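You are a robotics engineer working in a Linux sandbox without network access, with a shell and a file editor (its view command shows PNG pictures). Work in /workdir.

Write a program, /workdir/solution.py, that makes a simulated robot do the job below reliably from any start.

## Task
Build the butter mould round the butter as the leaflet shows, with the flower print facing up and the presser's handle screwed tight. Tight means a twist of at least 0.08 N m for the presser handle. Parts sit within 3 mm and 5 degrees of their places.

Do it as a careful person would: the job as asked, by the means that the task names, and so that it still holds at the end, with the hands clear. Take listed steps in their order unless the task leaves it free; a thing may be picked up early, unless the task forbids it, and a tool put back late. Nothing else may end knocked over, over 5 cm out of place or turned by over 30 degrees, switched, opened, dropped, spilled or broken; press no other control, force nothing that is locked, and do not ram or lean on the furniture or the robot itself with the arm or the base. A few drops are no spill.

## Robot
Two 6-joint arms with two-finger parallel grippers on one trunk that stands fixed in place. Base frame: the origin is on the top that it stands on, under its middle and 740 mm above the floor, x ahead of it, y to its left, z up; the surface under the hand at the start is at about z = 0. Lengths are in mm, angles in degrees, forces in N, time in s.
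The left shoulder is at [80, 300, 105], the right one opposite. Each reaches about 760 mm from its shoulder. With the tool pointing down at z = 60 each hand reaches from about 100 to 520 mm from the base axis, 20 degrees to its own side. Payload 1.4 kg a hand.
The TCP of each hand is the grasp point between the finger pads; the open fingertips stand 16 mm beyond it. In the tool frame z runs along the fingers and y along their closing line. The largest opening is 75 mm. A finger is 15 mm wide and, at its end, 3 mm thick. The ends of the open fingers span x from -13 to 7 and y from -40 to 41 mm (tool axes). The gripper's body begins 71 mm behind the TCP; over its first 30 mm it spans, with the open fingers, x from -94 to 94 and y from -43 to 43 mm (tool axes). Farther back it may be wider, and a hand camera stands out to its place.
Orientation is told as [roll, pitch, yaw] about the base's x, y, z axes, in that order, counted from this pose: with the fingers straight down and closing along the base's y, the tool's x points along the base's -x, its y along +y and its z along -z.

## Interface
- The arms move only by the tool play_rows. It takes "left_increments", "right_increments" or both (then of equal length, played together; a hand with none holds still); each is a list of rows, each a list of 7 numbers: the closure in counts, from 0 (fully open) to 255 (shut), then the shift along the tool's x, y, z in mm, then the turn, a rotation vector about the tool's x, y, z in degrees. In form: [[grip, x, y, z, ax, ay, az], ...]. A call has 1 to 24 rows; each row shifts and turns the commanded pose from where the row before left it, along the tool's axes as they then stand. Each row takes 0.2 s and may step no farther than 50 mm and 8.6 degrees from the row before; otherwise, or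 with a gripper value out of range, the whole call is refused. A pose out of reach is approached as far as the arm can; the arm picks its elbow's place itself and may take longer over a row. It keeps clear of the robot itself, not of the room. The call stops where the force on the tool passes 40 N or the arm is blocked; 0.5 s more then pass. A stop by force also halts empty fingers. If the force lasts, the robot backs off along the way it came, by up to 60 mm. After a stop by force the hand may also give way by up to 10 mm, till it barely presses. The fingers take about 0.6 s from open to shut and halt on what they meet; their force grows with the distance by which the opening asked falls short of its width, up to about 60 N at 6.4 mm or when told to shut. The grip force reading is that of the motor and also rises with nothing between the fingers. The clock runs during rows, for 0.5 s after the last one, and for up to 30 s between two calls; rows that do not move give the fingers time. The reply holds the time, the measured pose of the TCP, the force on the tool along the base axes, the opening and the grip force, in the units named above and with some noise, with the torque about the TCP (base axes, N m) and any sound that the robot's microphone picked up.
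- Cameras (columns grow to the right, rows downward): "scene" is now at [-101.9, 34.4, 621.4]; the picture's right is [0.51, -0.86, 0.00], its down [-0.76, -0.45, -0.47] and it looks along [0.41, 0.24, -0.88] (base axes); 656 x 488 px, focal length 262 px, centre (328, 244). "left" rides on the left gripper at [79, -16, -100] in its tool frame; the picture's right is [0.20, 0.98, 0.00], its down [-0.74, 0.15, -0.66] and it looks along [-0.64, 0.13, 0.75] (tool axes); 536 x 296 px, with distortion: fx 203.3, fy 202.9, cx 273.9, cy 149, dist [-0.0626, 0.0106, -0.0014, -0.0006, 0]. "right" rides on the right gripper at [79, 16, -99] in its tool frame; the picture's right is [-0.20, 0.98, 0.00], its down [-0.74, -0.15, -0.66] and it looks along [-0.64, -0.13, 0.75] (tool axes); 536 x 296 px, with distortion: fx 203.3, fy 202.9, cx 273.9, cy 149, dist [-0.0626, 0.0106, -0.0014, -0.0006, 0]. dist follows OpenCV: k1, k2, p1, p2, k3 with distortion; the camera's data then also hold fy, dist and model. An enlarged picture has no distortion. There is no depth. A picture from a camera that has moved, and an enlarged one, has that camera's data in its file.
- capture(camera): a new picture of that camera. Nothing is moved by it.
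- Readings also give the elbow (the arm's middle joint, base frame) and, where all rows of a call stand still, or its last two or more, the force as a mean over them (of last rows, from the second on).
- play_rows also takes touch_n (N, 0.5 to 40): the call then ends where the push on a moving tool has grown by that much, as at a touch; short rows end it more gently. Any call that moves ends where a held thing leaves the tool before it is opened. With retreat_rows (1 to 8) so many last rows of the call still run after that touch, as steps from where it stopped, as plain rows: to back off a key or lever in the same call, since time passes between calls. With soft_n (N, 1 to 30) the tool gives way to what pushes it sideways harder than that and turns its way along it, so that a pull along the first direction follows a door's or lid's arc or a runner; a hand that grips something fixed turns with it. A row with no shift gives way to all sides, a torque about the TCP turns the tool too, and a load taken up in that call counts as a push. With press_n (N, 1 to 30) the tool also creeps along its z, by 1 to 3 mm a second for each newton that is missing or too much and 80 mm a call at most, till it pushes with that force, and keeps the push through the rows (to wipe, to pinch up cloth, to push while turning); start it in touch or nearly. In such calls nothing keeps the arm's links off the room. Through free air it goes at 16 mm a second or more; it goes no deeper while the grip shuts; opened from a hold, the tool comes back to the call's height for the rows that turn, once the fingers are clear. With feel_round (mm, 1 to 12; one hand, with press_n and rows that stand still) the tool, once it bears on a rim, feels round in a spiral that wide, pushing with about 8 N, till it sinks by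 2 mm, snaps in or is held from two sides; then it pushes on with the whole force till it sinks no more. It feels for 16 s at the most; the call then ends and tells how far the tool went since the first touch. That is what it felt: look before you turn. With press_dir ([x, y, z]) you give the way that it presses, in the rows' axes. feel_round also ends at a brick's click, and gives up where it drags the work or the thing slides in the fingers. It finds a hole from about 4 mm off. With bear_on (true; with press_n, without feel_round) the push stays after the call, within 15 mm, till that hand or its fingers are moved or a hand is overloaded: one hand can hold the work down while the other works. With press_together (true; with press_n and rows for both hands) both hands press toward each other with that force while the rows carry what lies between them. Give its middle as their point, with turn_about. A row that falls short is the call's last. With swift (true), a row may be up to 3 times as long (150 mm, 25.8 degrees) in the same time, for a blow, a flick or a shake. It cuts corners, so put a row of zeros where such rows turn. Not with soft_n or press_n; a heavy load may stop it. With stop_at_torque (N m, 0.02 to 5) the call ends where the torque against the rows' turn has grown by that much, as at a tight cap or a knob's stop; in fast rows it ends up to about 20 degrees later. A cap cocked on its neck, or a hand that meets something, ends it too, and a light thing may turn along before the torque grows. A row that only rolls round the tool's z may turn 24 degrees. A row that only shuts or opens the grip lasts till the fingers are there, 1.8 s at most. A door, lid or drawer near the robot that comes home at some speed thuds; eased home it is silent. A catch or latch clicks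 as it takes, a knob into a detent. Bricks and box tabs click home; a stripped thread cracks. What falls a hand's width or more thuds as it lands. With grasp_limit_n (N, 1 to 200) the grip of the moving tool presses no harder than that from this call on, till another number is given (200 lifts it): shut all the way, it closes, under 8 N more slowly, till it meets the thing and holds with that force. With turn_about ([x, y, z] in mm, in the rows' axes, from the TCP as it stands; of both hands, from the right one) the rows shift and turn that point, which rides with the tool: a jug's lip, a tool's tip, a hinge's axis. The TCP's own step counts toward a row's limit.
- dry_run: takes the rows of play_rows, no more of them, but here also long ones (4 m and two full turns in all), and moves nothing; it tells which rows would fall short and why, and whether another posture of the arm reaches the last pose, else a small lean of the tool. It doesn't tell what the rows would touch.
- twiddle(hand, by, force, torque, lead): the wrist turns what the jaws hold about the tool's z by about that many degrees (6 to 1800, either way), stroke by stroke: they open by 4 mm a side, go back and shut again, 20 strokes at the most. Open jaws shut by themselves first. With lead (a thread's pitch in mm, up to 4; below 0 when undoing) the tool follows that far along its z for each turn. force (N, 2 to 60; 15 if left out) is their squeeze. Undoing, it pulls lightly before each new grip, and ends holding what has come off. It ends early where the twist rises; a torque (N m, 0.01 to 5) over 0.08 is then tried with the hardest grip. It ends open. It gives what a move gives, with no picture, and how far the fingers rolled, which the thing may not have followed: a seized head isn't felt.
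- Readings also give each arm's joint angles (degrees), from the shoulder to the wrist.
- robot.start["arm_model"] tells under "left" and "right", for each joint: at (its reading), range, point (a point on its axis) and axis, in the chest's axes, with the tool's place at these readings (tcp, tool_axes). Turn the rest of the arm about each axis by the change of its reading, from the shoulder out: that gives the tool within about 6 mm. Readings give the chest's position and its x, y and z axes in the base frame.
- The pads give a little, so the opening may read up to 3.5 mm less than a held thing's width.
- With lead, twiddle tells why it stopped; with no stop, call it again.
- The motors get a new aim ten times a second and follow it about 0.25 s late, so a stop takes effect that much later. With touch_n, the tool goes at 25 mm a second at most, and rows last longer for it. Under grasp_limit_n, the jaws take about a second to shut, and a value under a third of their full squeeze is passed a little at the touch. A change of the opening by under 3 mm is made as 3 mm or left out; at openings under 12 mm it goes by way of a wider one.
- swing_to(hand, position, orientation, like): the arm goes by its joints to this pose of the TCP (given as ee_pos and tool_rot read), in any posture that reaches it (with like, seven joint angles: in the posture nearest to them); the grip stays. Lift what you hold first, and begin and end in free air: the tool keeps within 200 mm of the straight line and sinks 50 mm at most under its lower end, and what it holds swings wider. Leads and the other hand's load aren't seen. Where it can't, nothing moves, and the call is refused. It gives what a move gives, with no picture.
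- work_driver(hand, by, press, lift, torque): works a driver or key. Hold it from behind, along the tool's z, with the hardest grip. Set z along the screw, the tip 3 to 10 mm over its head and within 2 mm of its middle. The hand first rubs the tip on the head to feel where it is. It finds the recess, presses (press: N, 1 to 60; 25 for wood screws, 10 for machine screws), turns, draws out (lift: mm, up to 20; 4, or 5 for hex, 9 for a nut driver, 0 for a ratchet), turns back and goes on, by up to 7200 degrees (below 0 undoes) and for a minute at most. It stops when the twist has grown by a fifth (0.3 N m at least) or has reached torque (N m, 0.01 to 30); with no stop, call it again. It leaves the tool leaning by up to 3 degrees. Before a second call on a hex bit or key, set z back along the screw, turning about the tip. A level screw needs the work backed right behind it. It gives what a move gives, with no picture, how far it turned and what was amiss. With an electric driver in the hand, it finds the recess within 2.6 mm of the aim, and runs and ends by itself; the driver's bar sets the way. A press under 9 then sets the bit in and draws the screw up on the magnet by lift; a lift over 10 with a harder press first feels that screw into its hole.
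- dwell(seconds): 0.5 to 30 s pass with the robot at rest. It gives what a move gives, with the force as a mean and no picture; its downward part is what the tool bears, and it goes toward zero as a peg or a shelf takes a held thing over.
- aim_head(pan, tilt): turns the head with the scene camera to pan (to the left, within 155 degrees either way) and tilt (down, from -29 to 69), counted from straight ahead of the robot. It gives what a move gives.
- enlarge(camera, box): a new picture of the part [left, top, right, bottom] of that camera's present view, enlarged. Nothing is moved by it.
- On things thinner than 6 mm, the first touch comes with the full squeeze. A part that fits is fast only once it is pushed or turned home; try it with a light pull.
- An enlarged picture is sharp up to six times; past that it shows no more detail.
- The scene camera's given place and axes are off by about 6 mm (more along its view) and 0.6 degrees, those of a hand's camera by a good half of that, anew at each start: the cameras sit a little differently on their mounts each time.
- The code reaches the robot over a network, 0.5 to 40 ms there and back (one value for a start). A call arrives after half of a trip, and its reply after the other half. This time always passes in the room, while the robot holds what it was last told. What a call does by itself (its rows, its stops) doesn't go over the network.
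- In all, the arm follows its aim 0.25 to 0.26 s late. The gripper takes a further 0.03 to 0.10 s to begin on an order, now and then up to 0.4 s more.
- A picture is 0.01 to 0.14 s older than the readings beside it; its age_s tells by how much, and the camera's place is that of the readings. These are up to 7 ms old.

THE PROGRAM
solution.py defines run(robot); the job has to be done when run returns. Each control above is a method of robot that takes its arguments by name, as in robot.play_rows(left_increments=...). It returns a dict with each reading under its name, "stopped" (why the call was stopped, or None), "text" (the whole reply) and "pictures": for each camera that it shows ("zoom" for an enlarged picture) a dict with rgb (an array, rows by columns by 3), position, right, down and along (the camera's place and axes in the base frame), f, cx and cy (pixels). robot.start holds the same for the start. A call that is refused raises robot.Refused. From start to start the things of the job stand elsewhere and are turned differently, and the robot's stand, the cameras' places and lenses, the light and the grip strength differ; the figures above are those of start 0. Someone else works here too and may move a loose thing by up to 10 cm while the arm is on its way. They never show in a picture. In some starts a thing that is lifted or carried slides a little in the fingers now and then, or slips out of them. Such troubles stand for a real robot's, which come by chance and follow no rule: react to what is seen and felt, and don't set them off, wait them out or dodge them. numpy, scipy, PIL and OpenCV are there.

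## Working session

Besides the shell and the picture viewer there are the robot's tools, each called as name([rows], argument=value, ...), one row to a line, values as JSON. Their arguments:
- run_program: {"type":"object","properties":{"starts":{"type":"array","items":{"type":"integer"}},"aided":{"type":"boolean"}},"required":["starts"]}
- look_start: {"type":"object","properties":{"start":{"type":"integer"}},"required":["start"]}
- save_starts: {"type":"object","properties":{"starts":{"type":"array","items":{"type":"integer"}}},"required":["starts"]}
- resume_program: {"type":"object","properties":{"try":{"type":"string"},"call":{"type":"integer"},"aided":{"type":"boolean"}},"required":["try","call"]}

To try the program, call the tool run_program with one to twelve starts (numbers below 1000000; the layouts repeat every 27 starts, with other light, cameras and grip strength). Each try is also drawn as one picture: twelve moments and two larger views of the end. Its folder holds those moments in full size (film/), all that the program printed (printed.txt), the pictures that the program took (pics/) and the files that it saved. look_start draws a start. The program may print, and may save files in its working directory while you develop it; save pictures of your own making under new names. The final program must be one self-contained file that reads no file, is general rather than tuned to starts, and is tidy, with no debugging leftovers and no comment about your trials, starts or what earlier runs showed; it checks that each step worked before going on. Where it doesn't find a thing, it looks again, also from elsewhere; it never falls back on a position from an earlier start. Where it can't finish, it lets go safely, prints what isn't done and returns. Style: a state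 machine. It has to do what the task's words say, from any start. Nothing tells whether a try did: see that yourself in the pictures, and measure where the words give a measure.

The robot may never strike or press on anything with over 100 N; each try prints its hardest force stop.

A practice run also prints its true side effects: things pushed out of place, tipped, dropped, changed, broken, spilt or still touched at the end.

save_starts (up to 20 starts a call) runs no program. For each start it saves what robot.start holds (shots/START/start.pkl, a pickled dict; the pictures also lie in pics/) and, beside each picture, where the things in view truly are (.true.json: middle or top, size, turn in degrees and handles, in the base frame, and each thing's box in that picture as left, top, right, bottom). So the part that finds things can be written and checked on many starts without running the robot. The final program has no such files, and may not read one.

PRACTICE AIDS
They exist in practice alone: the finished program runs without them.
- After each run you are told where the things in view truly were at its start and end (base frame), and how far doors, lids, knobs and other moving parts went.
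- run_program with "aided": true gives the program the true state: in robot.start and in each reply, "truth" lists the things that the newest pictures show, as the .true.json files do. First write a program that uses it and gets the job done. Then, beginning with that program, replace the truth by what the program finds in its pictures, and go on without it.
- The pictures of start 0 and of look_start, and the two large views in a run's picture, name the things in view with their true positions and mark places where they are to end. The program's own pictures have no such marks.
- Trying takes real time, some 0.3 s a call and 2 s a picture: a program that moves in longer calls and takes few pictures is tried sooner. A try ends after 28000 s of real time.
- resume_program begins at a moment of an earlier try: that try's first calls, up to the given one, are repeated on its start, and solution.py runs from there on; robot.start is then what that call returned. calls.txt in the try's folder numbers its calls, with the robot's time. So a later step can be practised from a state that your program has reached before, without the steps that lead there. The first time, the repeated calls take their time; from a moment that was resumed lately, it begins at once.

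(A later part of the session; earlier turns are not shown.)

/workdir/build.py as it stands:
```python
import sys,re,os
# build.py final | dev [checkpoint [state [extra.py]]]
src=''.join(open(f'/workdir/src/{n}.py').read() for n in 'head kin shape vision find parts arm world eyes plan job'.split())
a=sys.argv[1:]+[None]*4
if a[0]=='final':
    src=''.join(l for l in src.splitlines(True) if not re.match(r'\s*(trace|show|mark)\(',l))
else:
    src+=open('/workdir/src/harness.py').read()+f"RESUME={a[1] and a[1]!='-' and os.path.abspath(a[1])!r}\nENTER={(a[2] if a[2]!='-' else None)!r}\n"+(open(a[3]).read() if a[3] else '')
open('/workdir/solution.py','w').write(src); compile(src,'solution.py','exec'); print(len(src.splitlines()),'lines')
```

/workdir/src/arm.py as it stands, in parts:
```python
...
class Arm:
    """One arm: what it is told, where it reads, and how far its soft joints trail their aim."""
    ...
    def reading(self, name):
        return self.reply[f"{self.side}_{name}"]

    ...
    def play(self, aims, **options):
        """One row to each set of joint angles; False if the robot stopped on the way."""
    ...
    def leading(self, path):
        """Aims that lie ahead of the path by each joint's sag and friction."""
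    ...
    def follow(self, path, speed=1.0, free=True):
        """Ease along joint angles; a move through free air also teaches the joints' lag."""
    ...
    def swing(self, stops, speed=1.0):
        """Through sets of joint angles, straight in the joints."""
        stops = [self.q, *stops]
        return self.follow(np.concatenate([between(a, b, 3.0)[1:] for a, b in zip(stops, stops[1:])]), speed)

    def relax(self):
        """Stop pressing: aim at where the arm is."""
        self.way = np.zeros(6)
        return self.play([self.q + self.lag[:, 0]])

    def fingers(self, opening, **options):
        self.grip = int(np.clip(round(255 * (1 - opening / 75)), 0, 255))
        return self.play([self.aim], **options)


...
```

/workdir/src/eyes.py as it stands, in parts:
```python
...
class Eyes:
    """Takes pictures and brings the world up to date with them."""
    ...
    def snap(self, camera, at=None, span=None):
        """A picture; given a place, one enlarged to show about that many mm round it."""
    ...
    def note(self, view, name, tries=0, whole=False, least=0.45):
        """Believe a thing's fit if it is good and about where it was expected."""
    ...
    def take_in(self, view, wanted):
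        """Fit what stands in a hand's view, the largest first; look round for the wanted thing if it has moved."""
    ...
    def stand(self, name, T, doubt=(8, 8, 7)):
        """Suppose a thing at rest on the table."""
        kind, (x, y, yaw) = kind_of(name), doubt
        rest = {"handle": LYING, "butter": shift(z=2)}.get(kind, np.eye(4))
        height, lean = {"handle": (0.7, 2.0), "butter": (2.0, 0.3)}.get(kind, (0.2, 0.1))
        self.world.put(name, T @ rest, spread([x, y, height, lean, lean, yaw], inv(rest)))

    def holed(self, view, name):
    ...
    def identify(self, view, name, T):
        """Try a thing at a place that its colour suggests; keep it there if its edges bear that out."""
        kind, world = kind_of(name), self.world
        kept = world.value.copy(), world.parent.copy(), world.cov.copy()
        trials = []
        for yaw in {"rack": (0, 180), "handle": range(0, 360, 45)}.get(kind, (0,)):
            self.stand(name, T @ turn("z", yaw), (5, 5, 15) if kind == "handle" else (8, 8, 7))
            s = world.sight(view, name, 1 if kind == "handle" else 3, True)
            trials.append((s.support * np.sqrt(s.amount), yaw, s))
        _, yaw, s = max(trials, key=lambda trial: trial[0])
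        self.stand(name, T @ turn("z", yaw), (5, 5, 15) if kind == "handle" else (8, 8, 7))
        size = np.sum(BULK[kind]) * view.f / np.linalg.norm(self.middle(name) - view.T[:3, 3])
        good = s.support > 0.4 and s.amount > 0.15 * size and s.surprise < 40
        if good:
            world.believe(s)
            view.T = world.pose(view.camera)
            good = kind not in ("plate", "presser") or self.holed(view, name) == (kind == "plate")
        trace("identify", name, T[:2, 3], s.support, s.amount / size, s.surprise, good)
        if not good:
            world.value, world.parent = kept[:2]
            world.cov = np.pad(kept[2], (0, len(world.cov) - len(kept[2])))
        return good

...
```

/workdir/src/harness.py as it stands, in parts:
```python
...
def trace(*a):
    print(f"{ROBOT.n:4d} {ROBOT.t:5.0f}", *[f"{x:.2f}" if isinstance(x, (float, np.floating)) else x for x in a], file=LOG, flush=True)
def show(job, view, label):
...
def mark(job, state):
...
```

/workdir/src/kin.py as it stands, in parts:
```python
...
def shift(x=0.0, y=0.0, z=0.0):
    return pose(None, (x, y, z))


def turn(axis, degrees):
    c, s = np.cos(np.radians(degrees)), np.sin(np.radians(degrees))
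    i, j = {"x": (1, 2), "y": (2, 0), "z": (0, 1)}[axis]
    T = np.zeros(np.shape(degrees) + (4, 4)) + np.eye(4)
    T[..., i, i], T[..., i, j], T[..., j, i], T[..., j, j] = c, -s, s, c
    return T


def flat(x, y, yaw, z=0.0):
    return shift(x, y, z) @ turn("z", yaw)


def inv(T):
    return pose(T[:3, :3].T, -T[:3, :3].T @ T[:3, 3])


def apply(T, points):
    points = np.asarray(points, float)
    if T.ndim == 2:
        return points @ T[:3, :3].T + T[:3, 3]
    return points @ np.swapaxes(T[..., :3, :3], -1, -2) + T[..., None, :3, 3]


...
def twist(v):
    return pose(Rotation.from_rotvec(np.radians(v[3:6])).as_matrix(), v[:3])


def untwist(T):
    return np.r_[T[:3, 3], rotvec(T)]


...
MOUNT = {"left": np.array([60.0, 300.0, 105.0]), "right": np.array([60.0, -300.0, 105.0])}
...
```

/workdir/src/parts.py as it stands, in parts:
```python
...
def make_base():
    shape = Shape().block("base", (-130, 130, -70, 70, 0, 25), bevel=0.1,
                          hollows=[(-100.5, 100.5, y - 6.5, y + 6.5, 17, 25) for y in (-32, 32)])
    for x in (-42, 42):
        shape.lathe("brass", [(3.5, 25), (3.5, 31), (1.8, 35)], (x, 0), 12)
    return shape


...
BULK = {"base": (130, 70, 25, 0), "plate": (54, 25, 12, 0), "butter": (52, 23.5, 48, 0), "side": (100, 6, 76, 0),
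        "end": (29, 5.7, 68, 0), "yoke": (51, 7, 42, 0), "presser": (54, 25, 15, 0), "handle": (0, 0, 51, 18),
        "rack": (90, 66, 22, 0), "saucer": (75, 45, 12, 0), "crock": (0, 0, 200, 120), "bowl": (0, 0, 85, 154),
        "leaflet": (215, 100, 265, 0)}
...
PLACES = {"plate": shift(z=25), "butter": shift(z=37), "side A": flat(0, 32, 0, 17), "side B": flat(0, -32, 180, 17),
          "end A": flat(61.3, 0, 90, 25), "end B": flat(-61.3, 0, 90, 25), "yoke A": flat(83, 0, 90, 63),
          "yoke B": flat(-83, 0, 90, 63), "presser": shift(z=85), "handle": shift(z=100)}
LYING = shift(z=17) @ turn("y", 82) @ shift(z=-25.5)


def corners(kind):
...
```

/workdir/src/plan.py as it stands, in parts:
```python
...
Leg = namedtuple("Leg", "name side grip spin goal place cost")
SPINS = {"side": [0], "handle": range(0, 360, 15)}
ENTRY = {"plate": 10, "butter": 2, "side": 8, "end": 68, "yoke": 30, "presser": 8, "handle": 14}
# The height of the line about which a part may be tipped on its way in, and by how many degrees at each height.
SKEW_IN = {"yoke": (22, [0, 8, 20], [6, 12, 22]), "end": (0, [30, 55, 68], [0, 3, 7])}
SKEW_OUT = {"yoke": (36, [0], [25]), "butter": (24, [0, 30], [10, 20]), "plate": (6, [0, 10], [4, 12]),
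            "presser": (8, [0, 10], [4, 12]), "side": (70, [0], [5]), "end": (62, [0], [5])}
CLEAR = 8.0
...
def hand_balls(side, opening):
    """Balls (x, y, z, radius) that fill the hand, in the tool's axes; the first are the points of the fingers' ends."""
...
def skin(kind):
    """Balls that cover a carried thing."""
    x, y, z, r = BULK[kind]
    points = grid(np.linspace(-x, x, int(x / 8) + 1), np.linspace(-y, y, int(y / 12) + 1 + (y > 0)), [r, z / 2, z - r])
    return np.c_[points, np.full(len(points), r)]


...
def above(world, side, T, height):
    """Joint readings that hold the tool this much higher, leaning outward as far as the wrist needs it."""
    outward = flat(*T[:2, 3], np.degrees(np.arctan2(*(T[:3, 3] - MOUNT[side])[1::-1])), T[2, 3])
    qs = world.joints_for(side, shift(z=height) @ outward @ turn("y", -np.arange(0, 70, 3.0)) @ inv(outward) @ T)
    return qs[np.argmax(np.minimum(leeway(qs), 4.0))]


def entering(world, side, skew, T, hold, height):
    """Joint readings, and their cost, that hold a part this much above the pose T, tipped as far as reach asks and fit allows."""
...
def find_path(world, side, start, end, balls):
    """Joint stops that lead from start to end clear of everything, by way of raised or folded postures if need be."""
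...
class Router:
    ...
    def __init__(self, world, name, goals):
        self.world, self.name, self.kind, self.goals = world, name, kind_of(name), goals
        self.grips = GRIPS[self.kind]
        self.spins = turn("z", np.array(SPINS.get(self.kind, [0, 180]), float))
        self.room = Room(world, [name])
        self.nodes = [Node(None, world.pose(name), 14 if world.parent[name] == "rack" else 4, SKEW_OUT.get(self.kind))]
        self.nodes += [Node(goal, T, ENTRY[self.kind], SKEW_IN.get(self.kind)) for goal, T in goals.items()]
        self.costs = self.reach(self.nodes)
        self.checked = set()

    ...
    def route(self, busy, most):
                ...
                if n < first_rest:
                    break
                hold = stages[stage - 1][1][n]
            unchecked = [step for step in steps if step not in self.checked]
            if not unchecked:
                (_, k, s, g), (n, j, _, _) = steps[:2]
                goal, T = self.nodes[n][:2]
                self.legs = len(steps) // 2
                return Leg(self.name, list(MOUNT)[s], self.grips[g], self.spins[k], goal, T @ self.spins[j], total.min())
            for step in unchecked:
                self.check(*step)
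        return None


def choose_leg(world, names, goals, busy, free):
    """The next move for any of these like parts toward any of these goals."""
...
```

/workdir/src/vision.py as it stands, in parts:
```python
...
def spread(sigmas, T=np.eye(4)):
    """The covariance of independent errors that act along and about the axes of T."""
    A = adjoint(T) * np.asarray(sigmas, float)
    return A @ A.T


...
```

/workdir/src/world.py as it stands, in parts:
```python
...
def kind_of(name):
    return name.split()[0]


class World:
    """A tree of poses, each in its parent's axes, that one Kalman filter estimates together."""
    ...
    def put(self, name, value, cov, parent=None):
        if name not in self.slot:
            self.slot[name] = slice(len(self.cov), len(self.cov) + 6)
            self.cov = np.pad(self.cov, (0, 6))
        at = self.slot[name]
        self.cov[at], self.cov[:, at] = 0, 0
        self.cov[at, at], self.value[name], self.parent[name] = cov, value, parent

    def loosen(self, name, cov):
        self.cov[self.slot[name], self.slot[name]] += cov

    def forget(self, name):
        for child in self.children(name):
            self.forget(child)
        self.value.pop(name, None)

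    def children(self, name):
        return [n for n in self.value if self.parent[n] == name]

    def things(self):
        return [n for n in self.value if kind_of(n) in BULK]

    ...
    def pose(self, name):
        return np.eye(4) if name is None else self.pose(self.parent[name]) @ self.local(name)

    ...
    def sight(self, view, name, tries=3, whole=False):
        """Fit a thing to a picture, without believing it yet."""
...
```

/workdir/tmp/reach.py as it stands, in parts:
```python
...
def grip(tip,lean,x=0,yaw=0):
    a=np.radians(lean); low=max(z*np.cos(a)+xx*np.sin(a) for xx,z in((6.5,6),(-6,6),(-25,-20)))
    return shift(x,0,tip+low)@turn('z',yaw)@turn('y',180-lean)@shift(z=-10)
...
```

View /workdir/tmp/a.png

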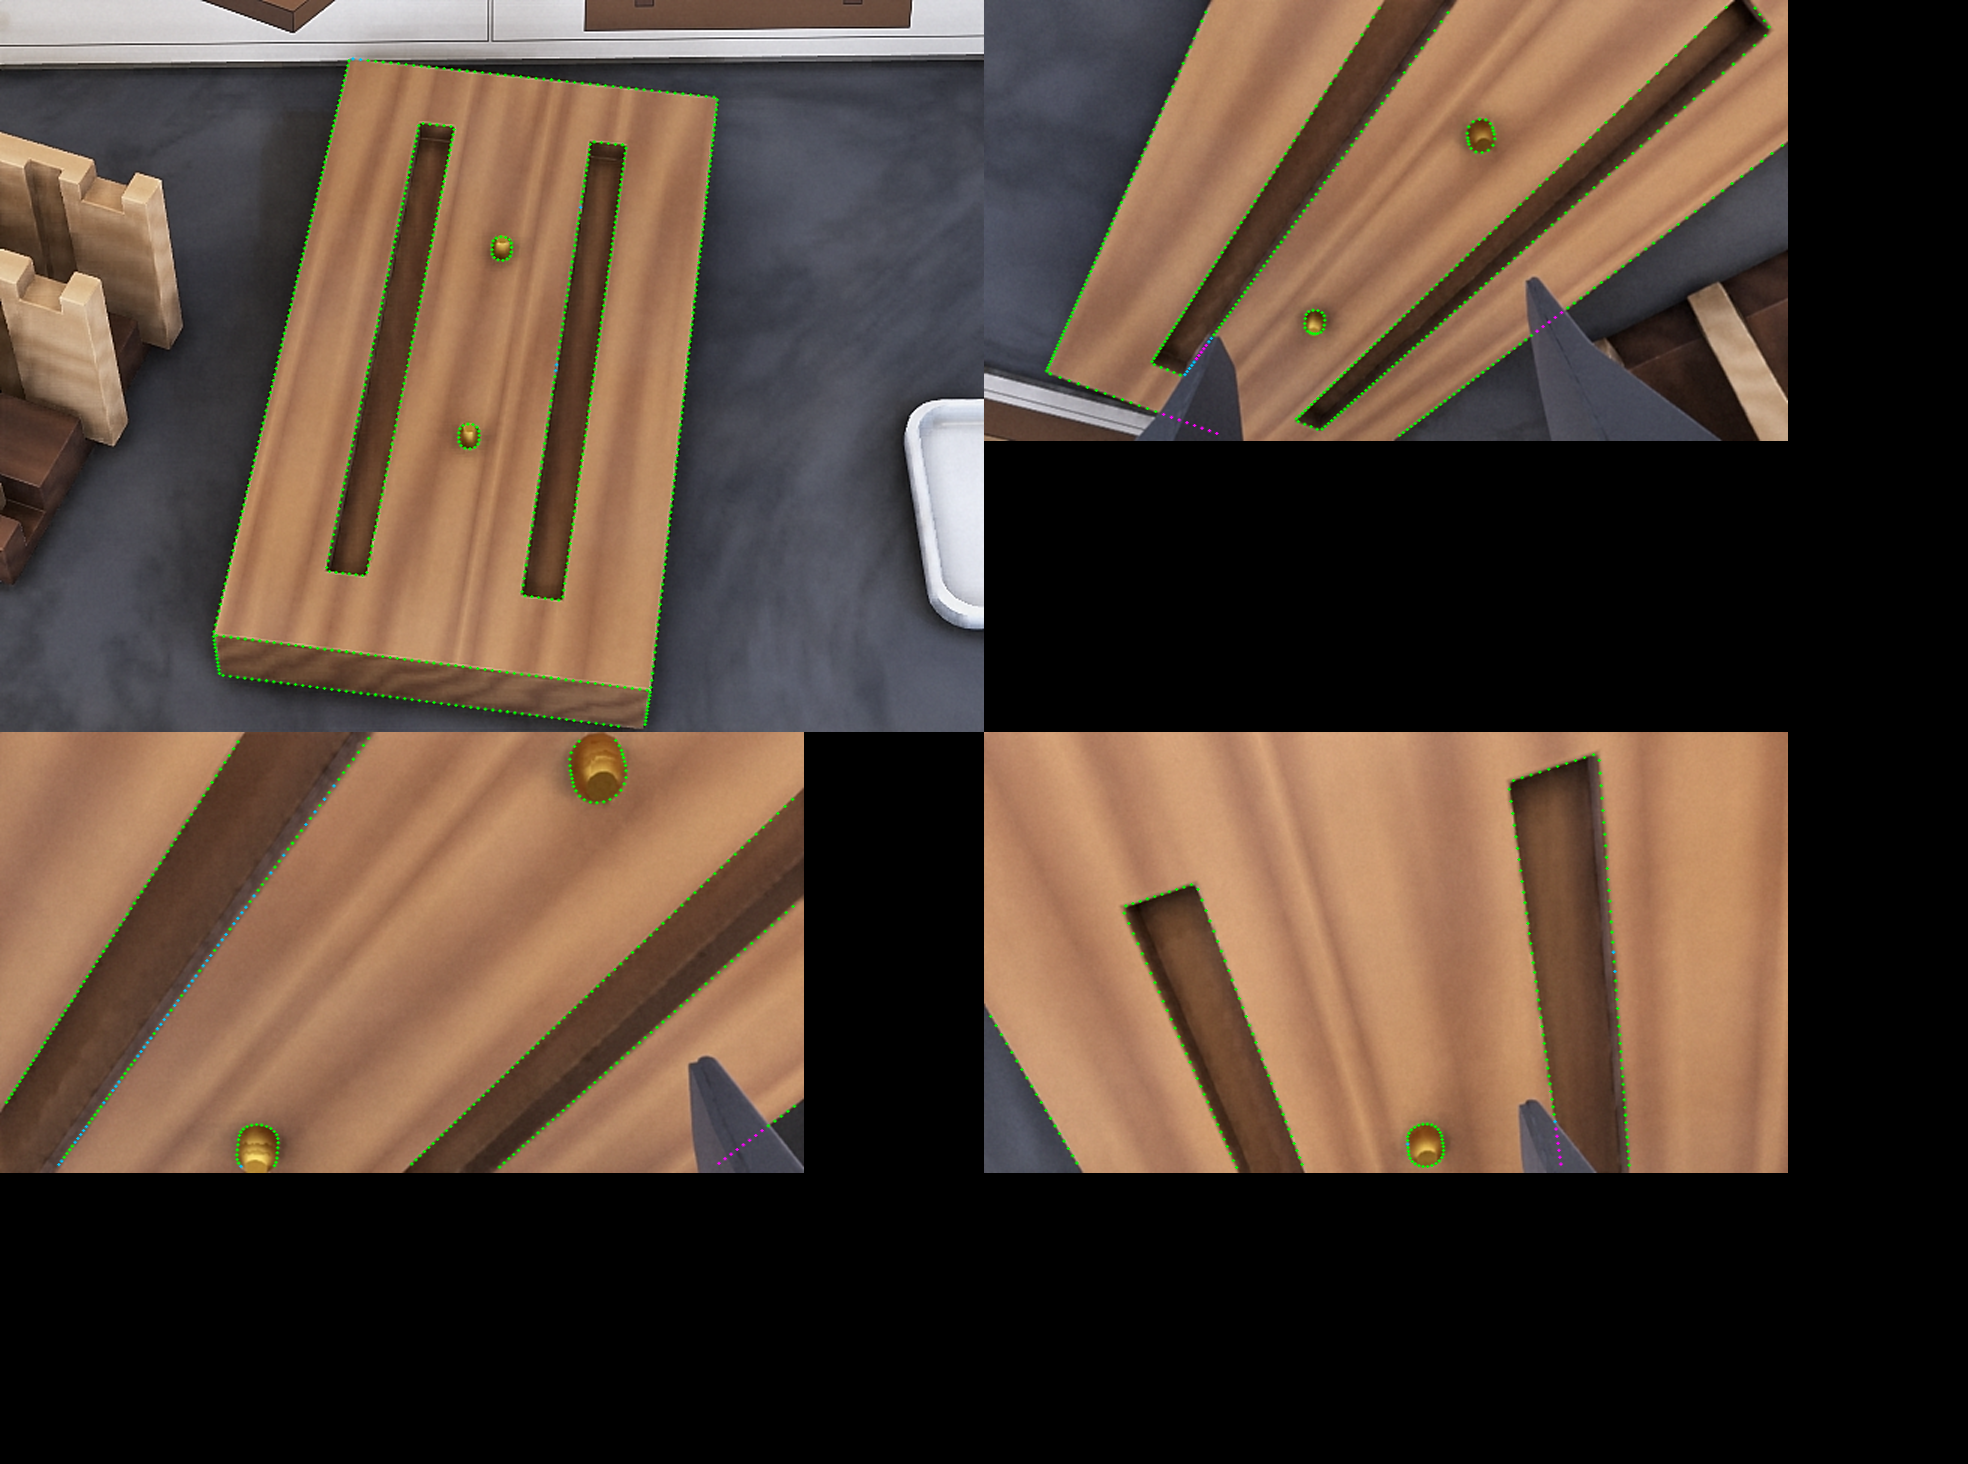

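```bash
cd /workdir
python3 - <<'E'
import re
def sub(f,a,b):
    s=open(f).read(); assert s.count(a)==1,(f,a,s.count(a)); open(f,'w').write(s.replace(a,b))
sub('src/parts.py','[(3.5, 25), (3.5, 31), (1.8, 35)]','[(3.45, 25), (3.45, 30), (1.9, 32)]')
sub('src/parts.py','''LYING = shift(z=17) @ turn("y", 82) @ shift(z=-25.5)
''','''LYING = shift(z=17) @ turn("y", 82) @ shift(z=-25.5)
USUAL_REST = {"base": shift(z=3), "butter": shift(z=2), "handle": LYING}
''')
sub('src/eyes.py','''        kind, (x, y, yaw) = kind_of(name), doubt
        rest = {"handle": LYING, "butter": shift(z=2)}.get(kind, np.eye(4))
        height, lean = {"handle": (0.7, 2.0), "butter": (2.0, 0.3)}.get(kind, (0.2, 0.1))
        self.world.put(name, T @ rest, spread([x, y, height, lean, lean, yaw], inv(rest)))
''','''        kind, (x, y, yaw) = kind_of(name), doubt
        height, lean = {"handle": (0.7, 2.0), "butter": (2.0, 0.3)}.get(kind, (0.2, 0.1))
        middle = apply(T, [0, 0, BULK[kind][2] / 2])
        self.world.put(name, T, spread([x, y, height, lean, lean, yaw], inv(T) @ shift(*middle)))
''')
sub('src/eyes.py','''            self.stand(name, T @ turn("z", yaw), (5, 5, 15) if kind == "handle" else (8, 8, 7))
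            s =''','''            self.stand(name, T @ turn("z", yaw) @ rest, (5, 5, 15) if kind == "handle" else (8, 8, 7))
            s =''')
sub('src/eyes.py','''        self.stand(name, T @ turn("z", yaw), (5, 5, 15) if kind == "handle" else (8, 8, 7))
        size''','''        self.stand(name, T @ turn("z", yaw) @ rest, (5, 5, 15) if kind == "handle" else (8, 8, 7))
        size''')
sub('src/eyes.py','''        trials = []
''','''        trials, rest = [], USUAL_REST.get(kind, np.eye(4))
''')
sub('src/plan.py','''ENTRY = {"plate": 10, "butter": 2, "side": 8, "end": 68, "yoke": 30, "presser": 8, "handle": 14}
''','''# The heights over its place at which a part has to find its way into, or on to, something.
GATES = {"plate": [7], "butter": [2], "side": [8], "end": [68], "yoke": [30, 8], "presser": [8], "handle": [14]}
''')
sub('src/plan.py','ENTRY[self.kind]','GATES[self.kind][0]')
sub('src/plan.py','''                return Leg(self.name, list(MOUNT)[s], self.grips[g], self.spins[k], goal, T @ self.spins[j], total.min())''',
'''                place = T @ self.spins[j] @ inv(self.spins[k])
                return Leg(self.name, list(MOUNT)[s], self.grips[g], self.spins[k], goal, place, total.min())''')
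E
cat > src/job.py <<'E'


# ---------------------------------------------------------------- the job

PARK = {"left": np.array([135.0, 60, 25, 30, 0, 0]), "right": np.array([-135.0, 60, 25, 30, 0, 0])}
SQUEEZE = {"butter": 5.0}


class Job:
    """The state machine: each state is a method that returns the next state."""

    def __init__(self, robot):
        self.robot = robot
        self.arms = {side: Arm(robot, side) for side in MOUNT}
        self.world = World(self.arms, robot.start)
        self.eyes = Eyes(robot, self.world)
        self.filled, self.leg, self.setbacks = {}, None, 0

    def run(self, state):
        while state:
            mark(self, state)
            state = state()

    # ---- helpers

    @property
    def arm(self):
        return self.arms[self.leg.side]

    @property
    def kind(self):
        return kind_of(self.leg.name)

    def balls(self, side):
        held = [np.c_[apply(self.world.value[n], skin(kind_of(n))[:, :3]), skin(kind_of(n))[:, 3]]
                for n in self.world.children(side) if kind_of(n) in BULK]
        return np.concatenate([hand_balls(side, self.arms[side].reading("opening")), *held])

    def travel(self, side, q, speed=1.0):
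        arm = self.arms[side]
        path = find_path(self.world, side, arm.q, q, self.balls(side))
        trace("travel", side, q, "none" if path is None else len(path))
        return path is not None and arm.swing(path, speed)

    def park(self, side):
        return np.abs(self.arms[side].q - PARK[side]).max() < 5 or self.travel(side, PARK[side])

    def target(self):
        """Where the carried part is to end, going by how the mould really stands."""
        leg = self.leg
        return self.seat(leg.goal) @ leg.place if leg.goal else leg.place

    def seat(self, goal):
        world, T = self.world, PLACES[goal]
        if kind_of(goal) in ("end", "yoke", "presser"):
            a, b = (apply(world.value[self.filled[side]] @ inv(PLACES[side]), [T[0, 3], PLACES[side][1, 3], 93])
                    for side in ("side A", "side B"))
            skew = np.degrees((b[0] - a[0]) / 64) if goal != "presser" else 0
            T = flat(*((a + b) / 2)[:2], skew) @ shift(-T[0, 3]) @ T
        if goal == "handle":
            return world.pose("presser") @ shift(z=BULK["presser"][2])
        return world.pose("base") @ T

    def posture(self, T, hold, height, skew=None):
        return entering(self.world, self.leg.side, skew, T, hold, height)[0]

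    def pick_posture(self, height):
        return self.posture(self.source @ self.leg.spin, self.leg.grip.T, height, SKEW_OUT.get(self.kind))

    def place_posture(self, height, offset=np.eye(4)):
        skew = SKEW_IN.get(self.kind) if self.leg.goal else None
        return self.posture(self.target() @ offset, inv(self.world.value[self.leg.name]), height, skew)

    def misplacement(self):
        """Shift and turn of the part from its target, in the target's axes."""
        return untwist(inv(self.target()) @ self.world.pose(self.leg.name))

    def holding(self):
        return -4.5 < self.arm.reading("opening") - self.leg.grip.width < 2.5

    def setback(self, reason, state):
        trace("SETBACK", reason)
        self.setbacks += 1
        self.reason = reason
        return state if self.setbacks < 1 else self.give_up

    def watch(self, tries=0):
        """Look at the carried part and the mould together, as a whole and close up."""
        leg, eyes, world = self.leg, self.eyes, self.world
        near = ["base", *world.children("base")] if leg.goal else []
        seen = False
        for span in (None, 75) if leg.goal else (None,):
            view = eyes.snap(leg.side, span and eyes.middle(leg.name), span)
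            seen |= eyes.note(view, leg.name, tries, least=0.35)
            for name in near:
                eyes.note(view, name, least=0.4)
            show(self, view, "watch")
        trace("watch", seen, self.misplacement(), "in hand", untwist(world.value[leg.name] @ leg.spin @ leg.grip.T))
        return seen

    # ---- states

    def wake(self):
        """Raise each hand, find its camera's true place by its fingers, and swing the arm out of the head's view."""
        for side, arm in self.arms.items():
            raised = np.array([-np.sign(MOUNT[side][1]) * 10, -5, 85, 20, 0, 0])
            arm.swing([arm.q - [0, 35, 0, 0, 0, 0], raised])
            for opening in (75, 25):
                arm.fingers(opening)
                view = self.eyes.snap(side)
                self.eyes.note(view, side, tries=2, least=0.3)
                show(self, view, "fingers")
            trace("lens", side, untwist(inv(self.eyes.mount[side]) @ self.world.value[side + " camera"]))
            arm.swing([np.r_[PARK[side][0], raised[1:]], PARK[side]])
        return self.survey

    def survey(self):
        for side in MOUNT:
            self.park(side)
        self.eyes.survey()
        return self.choose

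    def choose(self):
        """Plan the next move for the first step of the leaflet that is not done."""
        world = self.world
        wanting = [goal for goal in PLACES if goal not in self.filled]
        if not wanting:
            return self.finish
        kind = kind_of(wanting[0])
        names = [n for n in world.things() if kind_of(n) == kind and n not in self.filled.values()]
        if not names or "base" not in world.value:
            return self.setback(f"no {kind} or no base in sight", self.survey)
        goals = {goal: self.seat(goal) for goal in wanting if kind_of(goal) == kind}
        leg = choose_leg(world, names, goals, self.leg and self.leg.side, self.eyes.bare)
        if leg is None:
            return self.setback(f"the {kind} is out of reach", self.survey)
        self.leg = leg._replace(place=inv(goals[leg.goal]) @ leg.place) if leg.goal else leg
        self.source = world.pose(leg.name)
        self.entry = 14 if world.parent[leg.name] == "rack" else 4
        trace("LEG", leg.name, leg.side, leg.goal, "lean", np.degrees(np.arctan2(-leg.grip.T[2, 0], -leg.grip.T[2, 2])), leg.grip.T[:3, 3], leg.cost, leg.place[:3, 3])
        return self.approach

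    def approach(self):
        """Bring the hand over the part and find it with the hand's camera."""
        leg, world = self.leg, self.world
        for side in MOUNT:
            if side != leg.side:
                self.park(side)
        self.arm.fingers(min(leg.grip.width + 18, 75))
        if not self.travel(leg.side, above(world, leg.side, self.source @ leg.spin @ leg.grip.T, leg.grip.depth + 70)):
            return self.setback("no way to the part", self.survey)
        view = self.eyes.snap(leg.side)
        found = self.eyes.take_in(view, leg.name)
        show(self, view, "approach")
        if not found:
            world.forget(leg.name)
            return self.setback(f"the {leg.name} is gone", self.survey)
        moved = untwist(inv(self.source) @ world.pose(leg.name))
        if np.abs(moved).max() > 15:
            trace("MOVED", moved)
            return self.choose
        return self.grasp

    def grasp(self):
        leg, world, arm, kind = self.leg, self.world, self.arm, self.kind
        self.source = world.pose(leg.name)
        if not self.travel(leg.side, self.pick_posture(leg.grip.depth + 12), 0.7):
            return self.setback("no way down to the part", self.survey)
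        seen = False
        for span in (None, 80):
            view = self.eyes.snap(leg.side, span and apply(self.source @ leg.spin, leg.grip.T[:3, 3]), span)
            seen |= self.eyes.note(view, leg.name, 1)
            show(self, view, "grasp")
        if not seen:
            trace("UNSEEN")
            self.unseen = getattr(self, "unseen", 0) + 1
            return self.approach if self.unseen < 3 else self.setback("unseen", None)
        self.source = world.pose(leg.name)
        arm.follow([self.pick_posture(h) for h in np.linspace(leg.grip.depth + 6, 2.5, 4)], 0.3)
        arm.follow([self.pick_posture(0)], 0.1)
        off = untwist(inv(world.pose(leg.side)) @ self.source @ leg.spin @ leg.grip.T)
        arm.fingers(0, grasp_limit_n=SQUEEZE.get(kind, 200))
        trace("grasp", off, arm.reading("opening"), arm.reading("finger_force"))
        if not self.holding():
            return self.setback(f"missed the {leg.name}", self.survey)
        nominal = inv(leg.spin @ leg.grip.T)
        doubt = [1.5, 0.5, 1.5, 4, 4, 4] if kind == "handle" else [1.2, 0.3, 1.2, 0.6, 1.5, 0.6]
        world.put(leg.name, twist(off * [1, 0, 1, 0, 1, 0]) @ nominal, spread(doubt, inv(nominal)), leg.side)
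        lift = max(self.entry + CLEAR, 20)
        arm.follow([self.pick_posture(h) for h in np.linspace(2, lift, 4)], 0.25)
        return self.carry

    def carry(self):
        leg, world, kind = self.leg, self.world, self.kind
        self.gates = list(GATES[kind]) if leg.goal else [0]
        aside = shift(y=20) if leg.goal and kind == "side" else np.eye(4)
        tool = self.target() @ aside @ inv(world.value[leg.name])
        arrived = self.holding() and self.travel(leg.side, above(world, leg.side, tool, self.gates[0] + 35), 0.7)
        if not self.holding():
            return self.setback(f"lost the {leg.name}", self.survey)
        if not arrived:
            return self.setback("no way to the mould", self.survey)
        world.loosen(leg.name, spread([2.5, 0.1, 2.5, 0.3, 3, 0.3], inv(world.value[leg.name])))
        view = self.eyes.snap(leg.side)
        self.eyes.note(view, leg.name, 2, least=0.35)
        self.eyes.take_in(view, "base") if leg.goal else None
        show(self, view, "carry")
        return self.line_up if leg.goal else self.set_down

    def set_down(self):
        arm = self.arm
        arm.follow([self.place_posture(12)], 0.4)
        self.watch()
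        arm.follow([self.place_posture(h) for h in (6, 2)], 0.15)
        arm.follow([self.place_posture(-2)], 0.08, free=False)
        trace("down", self.misplacement())
        return self.release

    def line_up(self):
        """Come down to just over the next gate, by sight."""
        arm, gate = self.arm, self.gates[0]
        if self.misplacement()[2] > gate + 25:
            arm.follow([self.place_posture(gate + 14, shift(y=5 if self.kind == "side" else 0))], 0.4)
        self.watch()
        for height in (7, 3):
            arm.follow([self.place_posture(gate + height)], 0.1, free=gate == GATES[self.kind][0])
            trace("  fk ", self.misplacement(), arm.aim - arm.q)
            self.watch()
        return self.push

    def push(self):
        """Press the part lightly through the gate, feeling round if it bears on the rim."""
        leg, arm, gate = self.leg, self.arm, self.gates[0]
        depth, through = max(gate - 7, leg.grip.drop - 2), max(gate - 2.5, leg.grip.drop + 1.5)
        arm.follow([self.place_posture(h) for h in np.linspace(gate + 1, depth, 3)], 0.06, free=False)
        trace("pushed", self.misplacement(), arm.reading("force"))
        for size in (1.5, 2.5, 3.5):
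            if self.misplacement()[2] > through and self.kind != "butter":
                bias = -np.clip(self.misplacement()[:2], -2, 2)
                path = [self.place_posture(depth, shift(*bias + size * np.sin([a / 3, a]))) for a in np.arange(1, 19) * np.pi / 3]
                arm.play(arm.leading(path))
                trace("wiggled", self.misplacement(), arm.reading("force"))
        if self.misplacement()[2] > through and self.kind not in ("butter", "handle"):
            self.watch()
            return self.setback(f"the {leg.name} does not go in", self.survey)
        self.gates.pop(0)
        if self.kind == "handle":
            return self.screw
        floor = self.gates[0] + 10 if self.gates else leg.grip.drop - 1
        if depth > floor:
            arm.follow([self.place_posture(h) for h in np.linspace(depth, floor, 6)], 0.2, free=False)
        if self.gates:
            return self.line_up
        self.watch()
        return self.release

    def release(self):
        leg, world, arm, kind = self.leg, self.world, self.arm, self.kind
        arm.relax()
        arm.fingers(leg.grip.width + (7 if leg.grip.width < 20 and leg.goal else 14))
        hold, T = inv(world.value[leg.name]), world.pose(leg.name)
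        if leg.goal:
            world.put(leg.name, inv(world.pose("base")) @ self.target(), spread([1, 1, 2, 1.5, 1.5, 1]), "base")
        else:
            self.eyes.stand(leg.name, shift(*(T - leg.place)[:2, 3]) @ leg.place, (3, 3, 3))
        skew = SKEW_IN.get(kind) if leg.goal else None
        arm.follow([self.posture(T, hold, h, skew) for h in np.linspace(2, leg.grip.depth + 10, 4)], 0.25)
        return self.check

    def check(self):
        leg, world = self.leg, self.world
        seen = False
        for span in (None, 90):
            view = self.eyes.snap(leg.side, span and self.eyes.middle(leg.name), span)
            self.eyes.note(view, "base")
            seen |= self.eyes.note(view, leg.name, 1)
            show(self, view, "check")
        trace("CHECK", leg.name, seen, self.misplacement())
        if leg.goal:
            self.filled[leg.goal] = leg.name
        return self.choose

    def screw(self):
        return None

    def finish(self):
        return None

    def give_up(self):
        print("Not done:", self.reason)
        return None


def run(robot):
    job = Job(robot)
    job.run(job.wake)
E
sed -i 's/CHECKPOINTS = .*/CHECKPOINTS = ("choose", "line_up", "push", "screw", "check", "grasp", "give_up", "carry")/' src/harness.py
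cat > lg.sh <<'E'
#!/bin/bash
# lg.sh RUN [from [to]] : filtered log
grep -v ' note \| travel \| identify \| scenery \| == ' runs/$1*/log.txt | awk -v a=${2:-0} -v b=${3:-99999} '($1+0>=a && $1+0<=b) || $1+0==0' | sed 's/  */ /g; s/\[ /[/g' | cut -c1-170
E
cat > sm.sh <<'E'
#!/bin/bash
# sm.sh RUN... : one summary per run
for r in "$@"; do for d in runs/$r*; do echo "## $d: $(grep -c wiggled $d/log.txt) wiggles; legs: $(grep ' LEG ' $d/log.txt | awk '{printf "%s%s ", substr($4,1,2), ($0 ~ /None/ ? "~" : "")}')"; grep 'SETBACK\|MOVED\|UNSEEN\|STOPPED\|SOUND\|TEXT\|Error\|END\|CHECK.*False' $d/log.txt | sed 's/  */ /g' | cut -c1-200; done; done
E
chmod +x lg.sh sm.sh; python3 build.py dev
```

```text
1666 lines
```

run_program(starts=[9,3,0])

```text
start 9: the program ran to its end; ended at 448 s after 379 calls; force stops 0; side effects: none; picture: runs/010_start9/film.png
truly, at the start (base frame, mm): butter mould base middle [420.0, -217.0, 18.0], turned -89.0 degrees; flower print plate middle [280.0, -700.0, 6.0], turned 57.0 degrees; chilled butter block middle [233.0, -198.0, 24.0], turned -69.0 degrees; grooved side board middle [200.0, 59.0, 46.0], turned -52.0 degrees; end board middle [156.0, -35.0, 42.0], turned 38.0 degrees; clamping yoke middle [418.0, 142.0, 21.0], turned -174.0 degrees; grooved side board middle [163.0, 31.0, 46.0], turned -52.0 degrees; end board middle [98.0, 40.0, 42.0], turned 38.0 degrees; clamping yoke middle [316.0, 124.0, 21.0], turned -6.0 degrees; presser plate middle [177.0, -556.0, 15.0], turned -69.0 degrees; presser handle middle [390.0, -689.0, 17.0], turned 26.0 degrees; butter saucer middle [346.0, -479.0, 6.0], turned -87.0 degrees; leaflet middle [649.0, -256.0, 133.0], turned -98.0 degrees; cream crock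 middle [567.0, 253.0, 97.0], turned -87.0 degrees; board rack middle [163.0, 31.0, 11.0], turned -52.0 degrees
truly, at the end (base frame, mm): butter mould base middle [420.0, -217.0, 18.0], turned -89.0 degrees; grooved side board middle [452.0, -217.0, 58.0], turned -89.0 degrees; end board middle [420.0, -156.0, 62.0], turned -89.0 degrees; clamping yoke middle [420.0, -135.0, 87.0], turned 91.0 degrees; grooved side board middle [388.0, -218.0, 58.0], turned 91.0 degrees; end board middle [422.0, -279.0, 62.0], turned -89.0 degrees; clamping yoke middle [421.0, -301.0, 87.0], turned -89.0 degrees; presser plate middle [421.0, -218.0, 103.0], turned -89.0 degrees; presser handle middle [382.0, 35.0, 26.0], turned 14.0 degrees; board rack middle [163.0, 30.0, 11.0], turned -52.0 degrees; cream crock middle [567.0, 253.0, 97.0], turned -87.0 degrees; leaflet middle [649.0, -256.0, 133.0], turned -98.0 degrees
Not done: the handle is gone

start 3: the program ran to its end; ended at 50 s after 34 calls; force stops 0; side effects: none; picture: runs/010_start3/film.png
truly, at the start (base frame, mm): butter mould base middle [398.0, -45.0, 18.0], turned -11.0 degrees; flower print plate middle [119.0, -172.0, 6.0], turned 173.0 degrees; chilled butter block middle [194.0, 60.0, 24.0], turned 63.0 degrees; grooved side board middle [461.0, 156.0, 46.0], turned -114.0 degrees; end board middle [358.0, 150.0, 42.0], turned -24.0 degrees; clamping yoke middle [418.0, 333.0, 21.0], turned -71.0 degrees; grooved side board middle [419.0, 175.0, 46.0], turned -114.0 degrees; end board middle [396.0, 236.0, 42.0], turned -24.0 degrees; presser plate middle [160.0, -415.0, 15.0], turned 62.0 degrees; presser handle middle [348.0, -429.0, 17.0], turned -117.0 degrees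; butter saucer middle [333.0, -264.0, 6.0], turned -91.0 degrees; board rack middle [419.0, 175.0, 11.0], turned -114.0 degrees; cream crock middle [606.0, 449.0, 97.0], turned -91.0 degrees; milk setting bowl middle [573.0, -500.0, 42.0], turned -91.0 degrees; leaflet middle [655.0, -58.0, 133.0], turned -92.0 degrees
truly, at the end (base frame, mm): butter mould base middle [398.0, -45.0, 18.0], turned -11.0 degrees; flower print plate middle [119.0, -172.0, 6.0], turned 173.0 degrees; chilled butter block middle [194.0, 60.0, 24.0], turned 63.0 degrees; grooved side board middle [461.0, 156.0, 46.0], turned -114.0 degrees; end board middle [358.0, 150.0, 42.0], turned -24.0 degrees; clamping yoke middle [418.0, 333.0, 21.0], turned -71.0 degrees; grooved side board middle [419.0, 175.0, 46.0], turned -114.0 degrees; end board middle [396.0, 236.0, 42.0], turned -24.0 degrees; clamping yoke middle [191.0, 431.0, 21.0], turned 107.0 degrees; presser plate middle [160.0, -415.0, 15.0], turned 62.0 degrees; presser handle middle [348.0, -429.0, 17.0], turned -117.0 degrees; butter saucer middle [333.0, -264.0, 6.0], turned -91.0 degrees
Not done: missed the plate

start 0: the program ran to its end; ended at 73 s after 58 calls; force stops 0; side effects: none; picture: runs/010_start0/film.png
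truly, at the start (base frame, mm): butter mould base middle [431.0, 371.0, 18.0], turned -9.0 degrees; flower print plate middle [83.0, 105.0, 6.0], turned -102.0 degrees; chilled butter block middle [480.0, 195.0, 24.0], turned -103.0 degrees; grooved side board middle [220.0, 466.0, 46.0], turned -122.0 degrees; end board middle [118.0, 475.0, 42.0], turned -32.0 degrees; clamping yoke middle [367.0, 770.0, 21.0], turned 70.0 degrees; grooved side board middle [181.0, 490.0, 46.0], turned -122.0 degrees; end board middle [167.0, 554.0, 42.0], turned -32.0 degrees; clamping yoke middle [242.0, 655.0, 21.0], turned -59.0 degrees; presser plate middle [168.0, -52.0, 15.0], turned 24.0 degrees; presser handle middle [343.0, -37.0, 17.0], turned -58.0 degrees; milk setting bowl middle [538.0, -160.0, 42.0], turned -94.0 degrees; butter saucer middle [311.0, 88.0, 6.0], turned -94.0 degrees; leaflet middle [682.0, 300.0, 133.0], turned -94.0 degrees; board rack middle [181.0, 490.0, 11.0], turned -122.0 degrees
truly, at the end (base frame, mm): butter mould base middle [431.0, 371.0, 18.0], turned -9.0 degrees; flower print plate middle [454.0, 330.0, 34.0], turned -9.0 degrees; chilled butter block middle [480.0, 195.0, 24.0], turned -103.0 degrees; grooved side board middle [220.0, 466.0, 46.0], turned -122.0 degrees; end board middle [118.0, 475.0, 42.0], turned -32.0 degrees; clamping yoke middle [367.0, 770.0, 21.0], turned 70.0 degrees; grooved side board middle [181.0, 490.0, 46.0], turned -122.0 degrees; end board middle [167.0, 554.0, 42.0], turned -32.0 degrees; clamping yoke middle [242.0, 655.0, 21.0], turned -59.0 degrees; presser plate middle [168.0, -52.0, 15.0], turned 24.0 degrees; presser handle middle [343.0, -37.0, 17.0], turned -58.0 degrees; butter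 saucer middle [311.0, 88.0, 6.0], turned -94.0 degrees; leaflet middle [682.0, 300.0, 133.0], turned -94.0 degrees; milk setting bowl middle [538.0, -160.0, 42.0], turned -94.0 degrees
Not done: the butter is gone
```

```bash
cd /workdir && ./sm.sh 010; ./lg.sh 010_start3 20; ./lg.sh 010_start0 20;  ./lg.sh 010_start9 150 | grep -v 'watch\|fk'
```

```text
## runs/010_start0: 0 wiggles; legs: pl bu 
 58 73 SETBACK the butter is gone
 58 73 END real 90.40 cpu 8.65
## runs/010_start3: 0 wiggles; legs: pl 
 34 50 SETBACK missed the plate
 34 50 END real 52.39 cpu 5.44
## runs/010_start9: 0 wiggles; legs: pl bu si si en en yo yo pr ha~ ha~ ha ha~ 
 375 443 MOVED [ 5.55 -40.68 13.74 -71.2 58.45 80.86]
 379 448 SETBACK the handle is gone
 379 448 END real 609.08 cpu 52.98
 24 30 LEG plate right plate lean 10.00 [-1.74 0. 19.39] 0.72 [403.02 -42.62 28.02]
 34 50 grasp [4.95 6.41 31.11 -1.4 -0.2 0.67] 0.00 38.20
 34 50 SETBACK missed the plate
 34 50 END real 52.39 cpu 5.44
 24 28 LEG plate left plate lean 15.00 [-2.59 0. 19.64] 0.67 [432.98 361.89 27.99]
 34 50 grasp [-2.39 0.57 4.8 -0.16 -0.95 -0.14] 48.80 60.00
 40 58 watch True [1.35 1.67 19.64 -0.61 -0.32 1.27] in hand [-2.52 -0.19 3.96 -0.46 -1.01 -0.11]
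 41 60 fk [1.7 -0.16 13.81 -0.28 0.01 0.89] [0.82 0.35 4.05 -3.99 -0.33 0.59]
 43 60 watch True [2.05 -0.14 13.3 -0.41 0.03 0.88] in hand [-2.53 -0.21 4.03 -0.59 -1.07 -0.06]
 44 62 fk [-0.4 -1.5 13.22 -0.52 0.5 0.25] [0.78 0.5 3.56 -4. -0.56 0.49]
 46 62 watch True [-0.5 -1.57 12.8 -0.55 0.59 0.21] in hand [-2.54 -0.21 4.06 -0.65 -1.09 -0.04]
 47 64 pushed [1.95 0.56 1.12 -0.09 0.06 0.11] [-0.6, -0.9, 1.1]
 50 65 watch True [1.79 0.18 -1.2 -0.04 -0.03 0.15] in hand [-2.55 -0.24 4.08 -0.76 -1.14 0.01]
 55 68 CHECK plate True [0.19 0.23 -2.72 -0.64 0.62 0.06]
 55 68 LEG butter left butter lean 10.00 [-1.74 0. 32.89] 0.28 [430.51 361.22 39.97]
 58 73 SETBACK the butter is gone
 58 73 END real 90.40 cpu 8.65
 157 182 grasp [-1.23 -0.54 -0.97 0.14 -0.14 -0.12] 10.60 55.00
 171 197 pushed [-0.18 0.09 61.9 0.06 -0.06 -0.14] [3.4, -0.3, 1.2]
 179 203 CHECK end 1 True [0.08 0.14 -0.19 -0.83 0.1 0.13]
 179 203 LEG end 2 right end A lean 20.00 [-3.42 0. 74.26] 0.39 [408.84 -155.56 27.88]
 188 215 grasp [0.72 0.55 -0.8 0.19 -0.05 -0.01] 10.40 54.80
 202 230 pushed [0.44 0.13 61.77 0.07 -0.02 -0.19] [3.6, 0.2, 0.5]
 210 236 CHECK end 2 True [0.17 -0.02 0.16 -0.45 0.21 1. ]
 210 236 LEG yoke 1 right yoke B lean 15.00 [-2.59 0. 47.14] 0.33 [410.46 -299.98 65.78]
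 219 247 grasp [-1.54 -0.65 -3.59 0.04 -0.33 -0.05] 13.10 55.60
 232 261 pushed [-0.22 -0.74 21.72 -0.01 0.04 -0.17] [3.0, 1.1, 0.5]
 242 268 pushed [0.12 0.3 0.8 0. -0.11 -0.08] [5.4, -0.5, 2.9]
 250 273 CHECK yoke 1 True [-0.27 -0.3 0.43 0.16 0.05 -0.06]
 250 273 LEG yoke 2 right yoke A lean 35.00 [-5.74 0. 46.83] 0.80 [408.5 -133.92 65.87]
 259 283 grasp [-3.12 -1.87 -1.54 0.47 -0.4 -0.3 ] 13.10 54.80
 272 297 pushed [-0.49 0.24 14.63 -0.6 1.31 -0.18] [0.0, 0.2, 0.5]
 282 304 pushed [0.86 -0.02 0.27 -0.28 -0.09 -0.05] [-1.1, 1.1, 2.7]
 290 309 CHECK yoke 2 True [-0.03 -0.38 0.69 0.01 -0.12 0.07]
 290 309 LEG presser right presser lean -5.00 [0.87 0. 21.46] 0.31 [409.56 -216.79 87.79]
 299 320 grasp [-0.88 -0.07 -0.96 0.01 -0.05 -0.07] 49.10 55.10
 312 334 pushed [0.16 -0.3 4.56 0.03 0.27 0.15] [0.6, -0.6, 0.4]
 319 338 CHECK presser True [0.27 -0.19 1.05 0.27 -0.12 0.06]
 319 338 LEG handle right None lean 125.00 [-4.91 0. 31.56] 9.78 [300. 199.75 13.45]
 328 350 grasp [-1.12 1.11 0.52 -0.2 -0.14 -0.19] 34.70 54.60
 337 367 down [-0.5 -1.95 0.29 0.16 -0.3 -0.18]
 342 370 CHECK handle True [-0.36 -2.28 -0.88 0.07 -0.6 -0.02]
 342 370 LEG handle left None lean 45.00 [-4.24 0. 39.24] 5.02 [390. 45. 0.]
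 355 400 grasp [0.85 0.14 -0.22 -0.13 0.04 0.04] 34.90 54.70
 363 416 down [0.43 -0.16 1.92 0.1 -0.5 -0.18]
 368 419 CHECK handle True [1.09 0.66 -0.01 0.39 0.38 -0.52]
 368 419 LEG handle right handle lean 10.00 [-1.04 0. 40.91] 1.67 [410.02 -216.49 103.83]
 375 443 MOVED [5.55 -40.68 13.74 -71.2 58.45 80.86]
 375 443 LEG handle right None lean 95.00 [-5.98 0. 34.48] 8.22 [145.25 -630. 13.45]
 379 448 SETBACK the handle is gone
 379 448 END real 609.08 cpu 52.98
```

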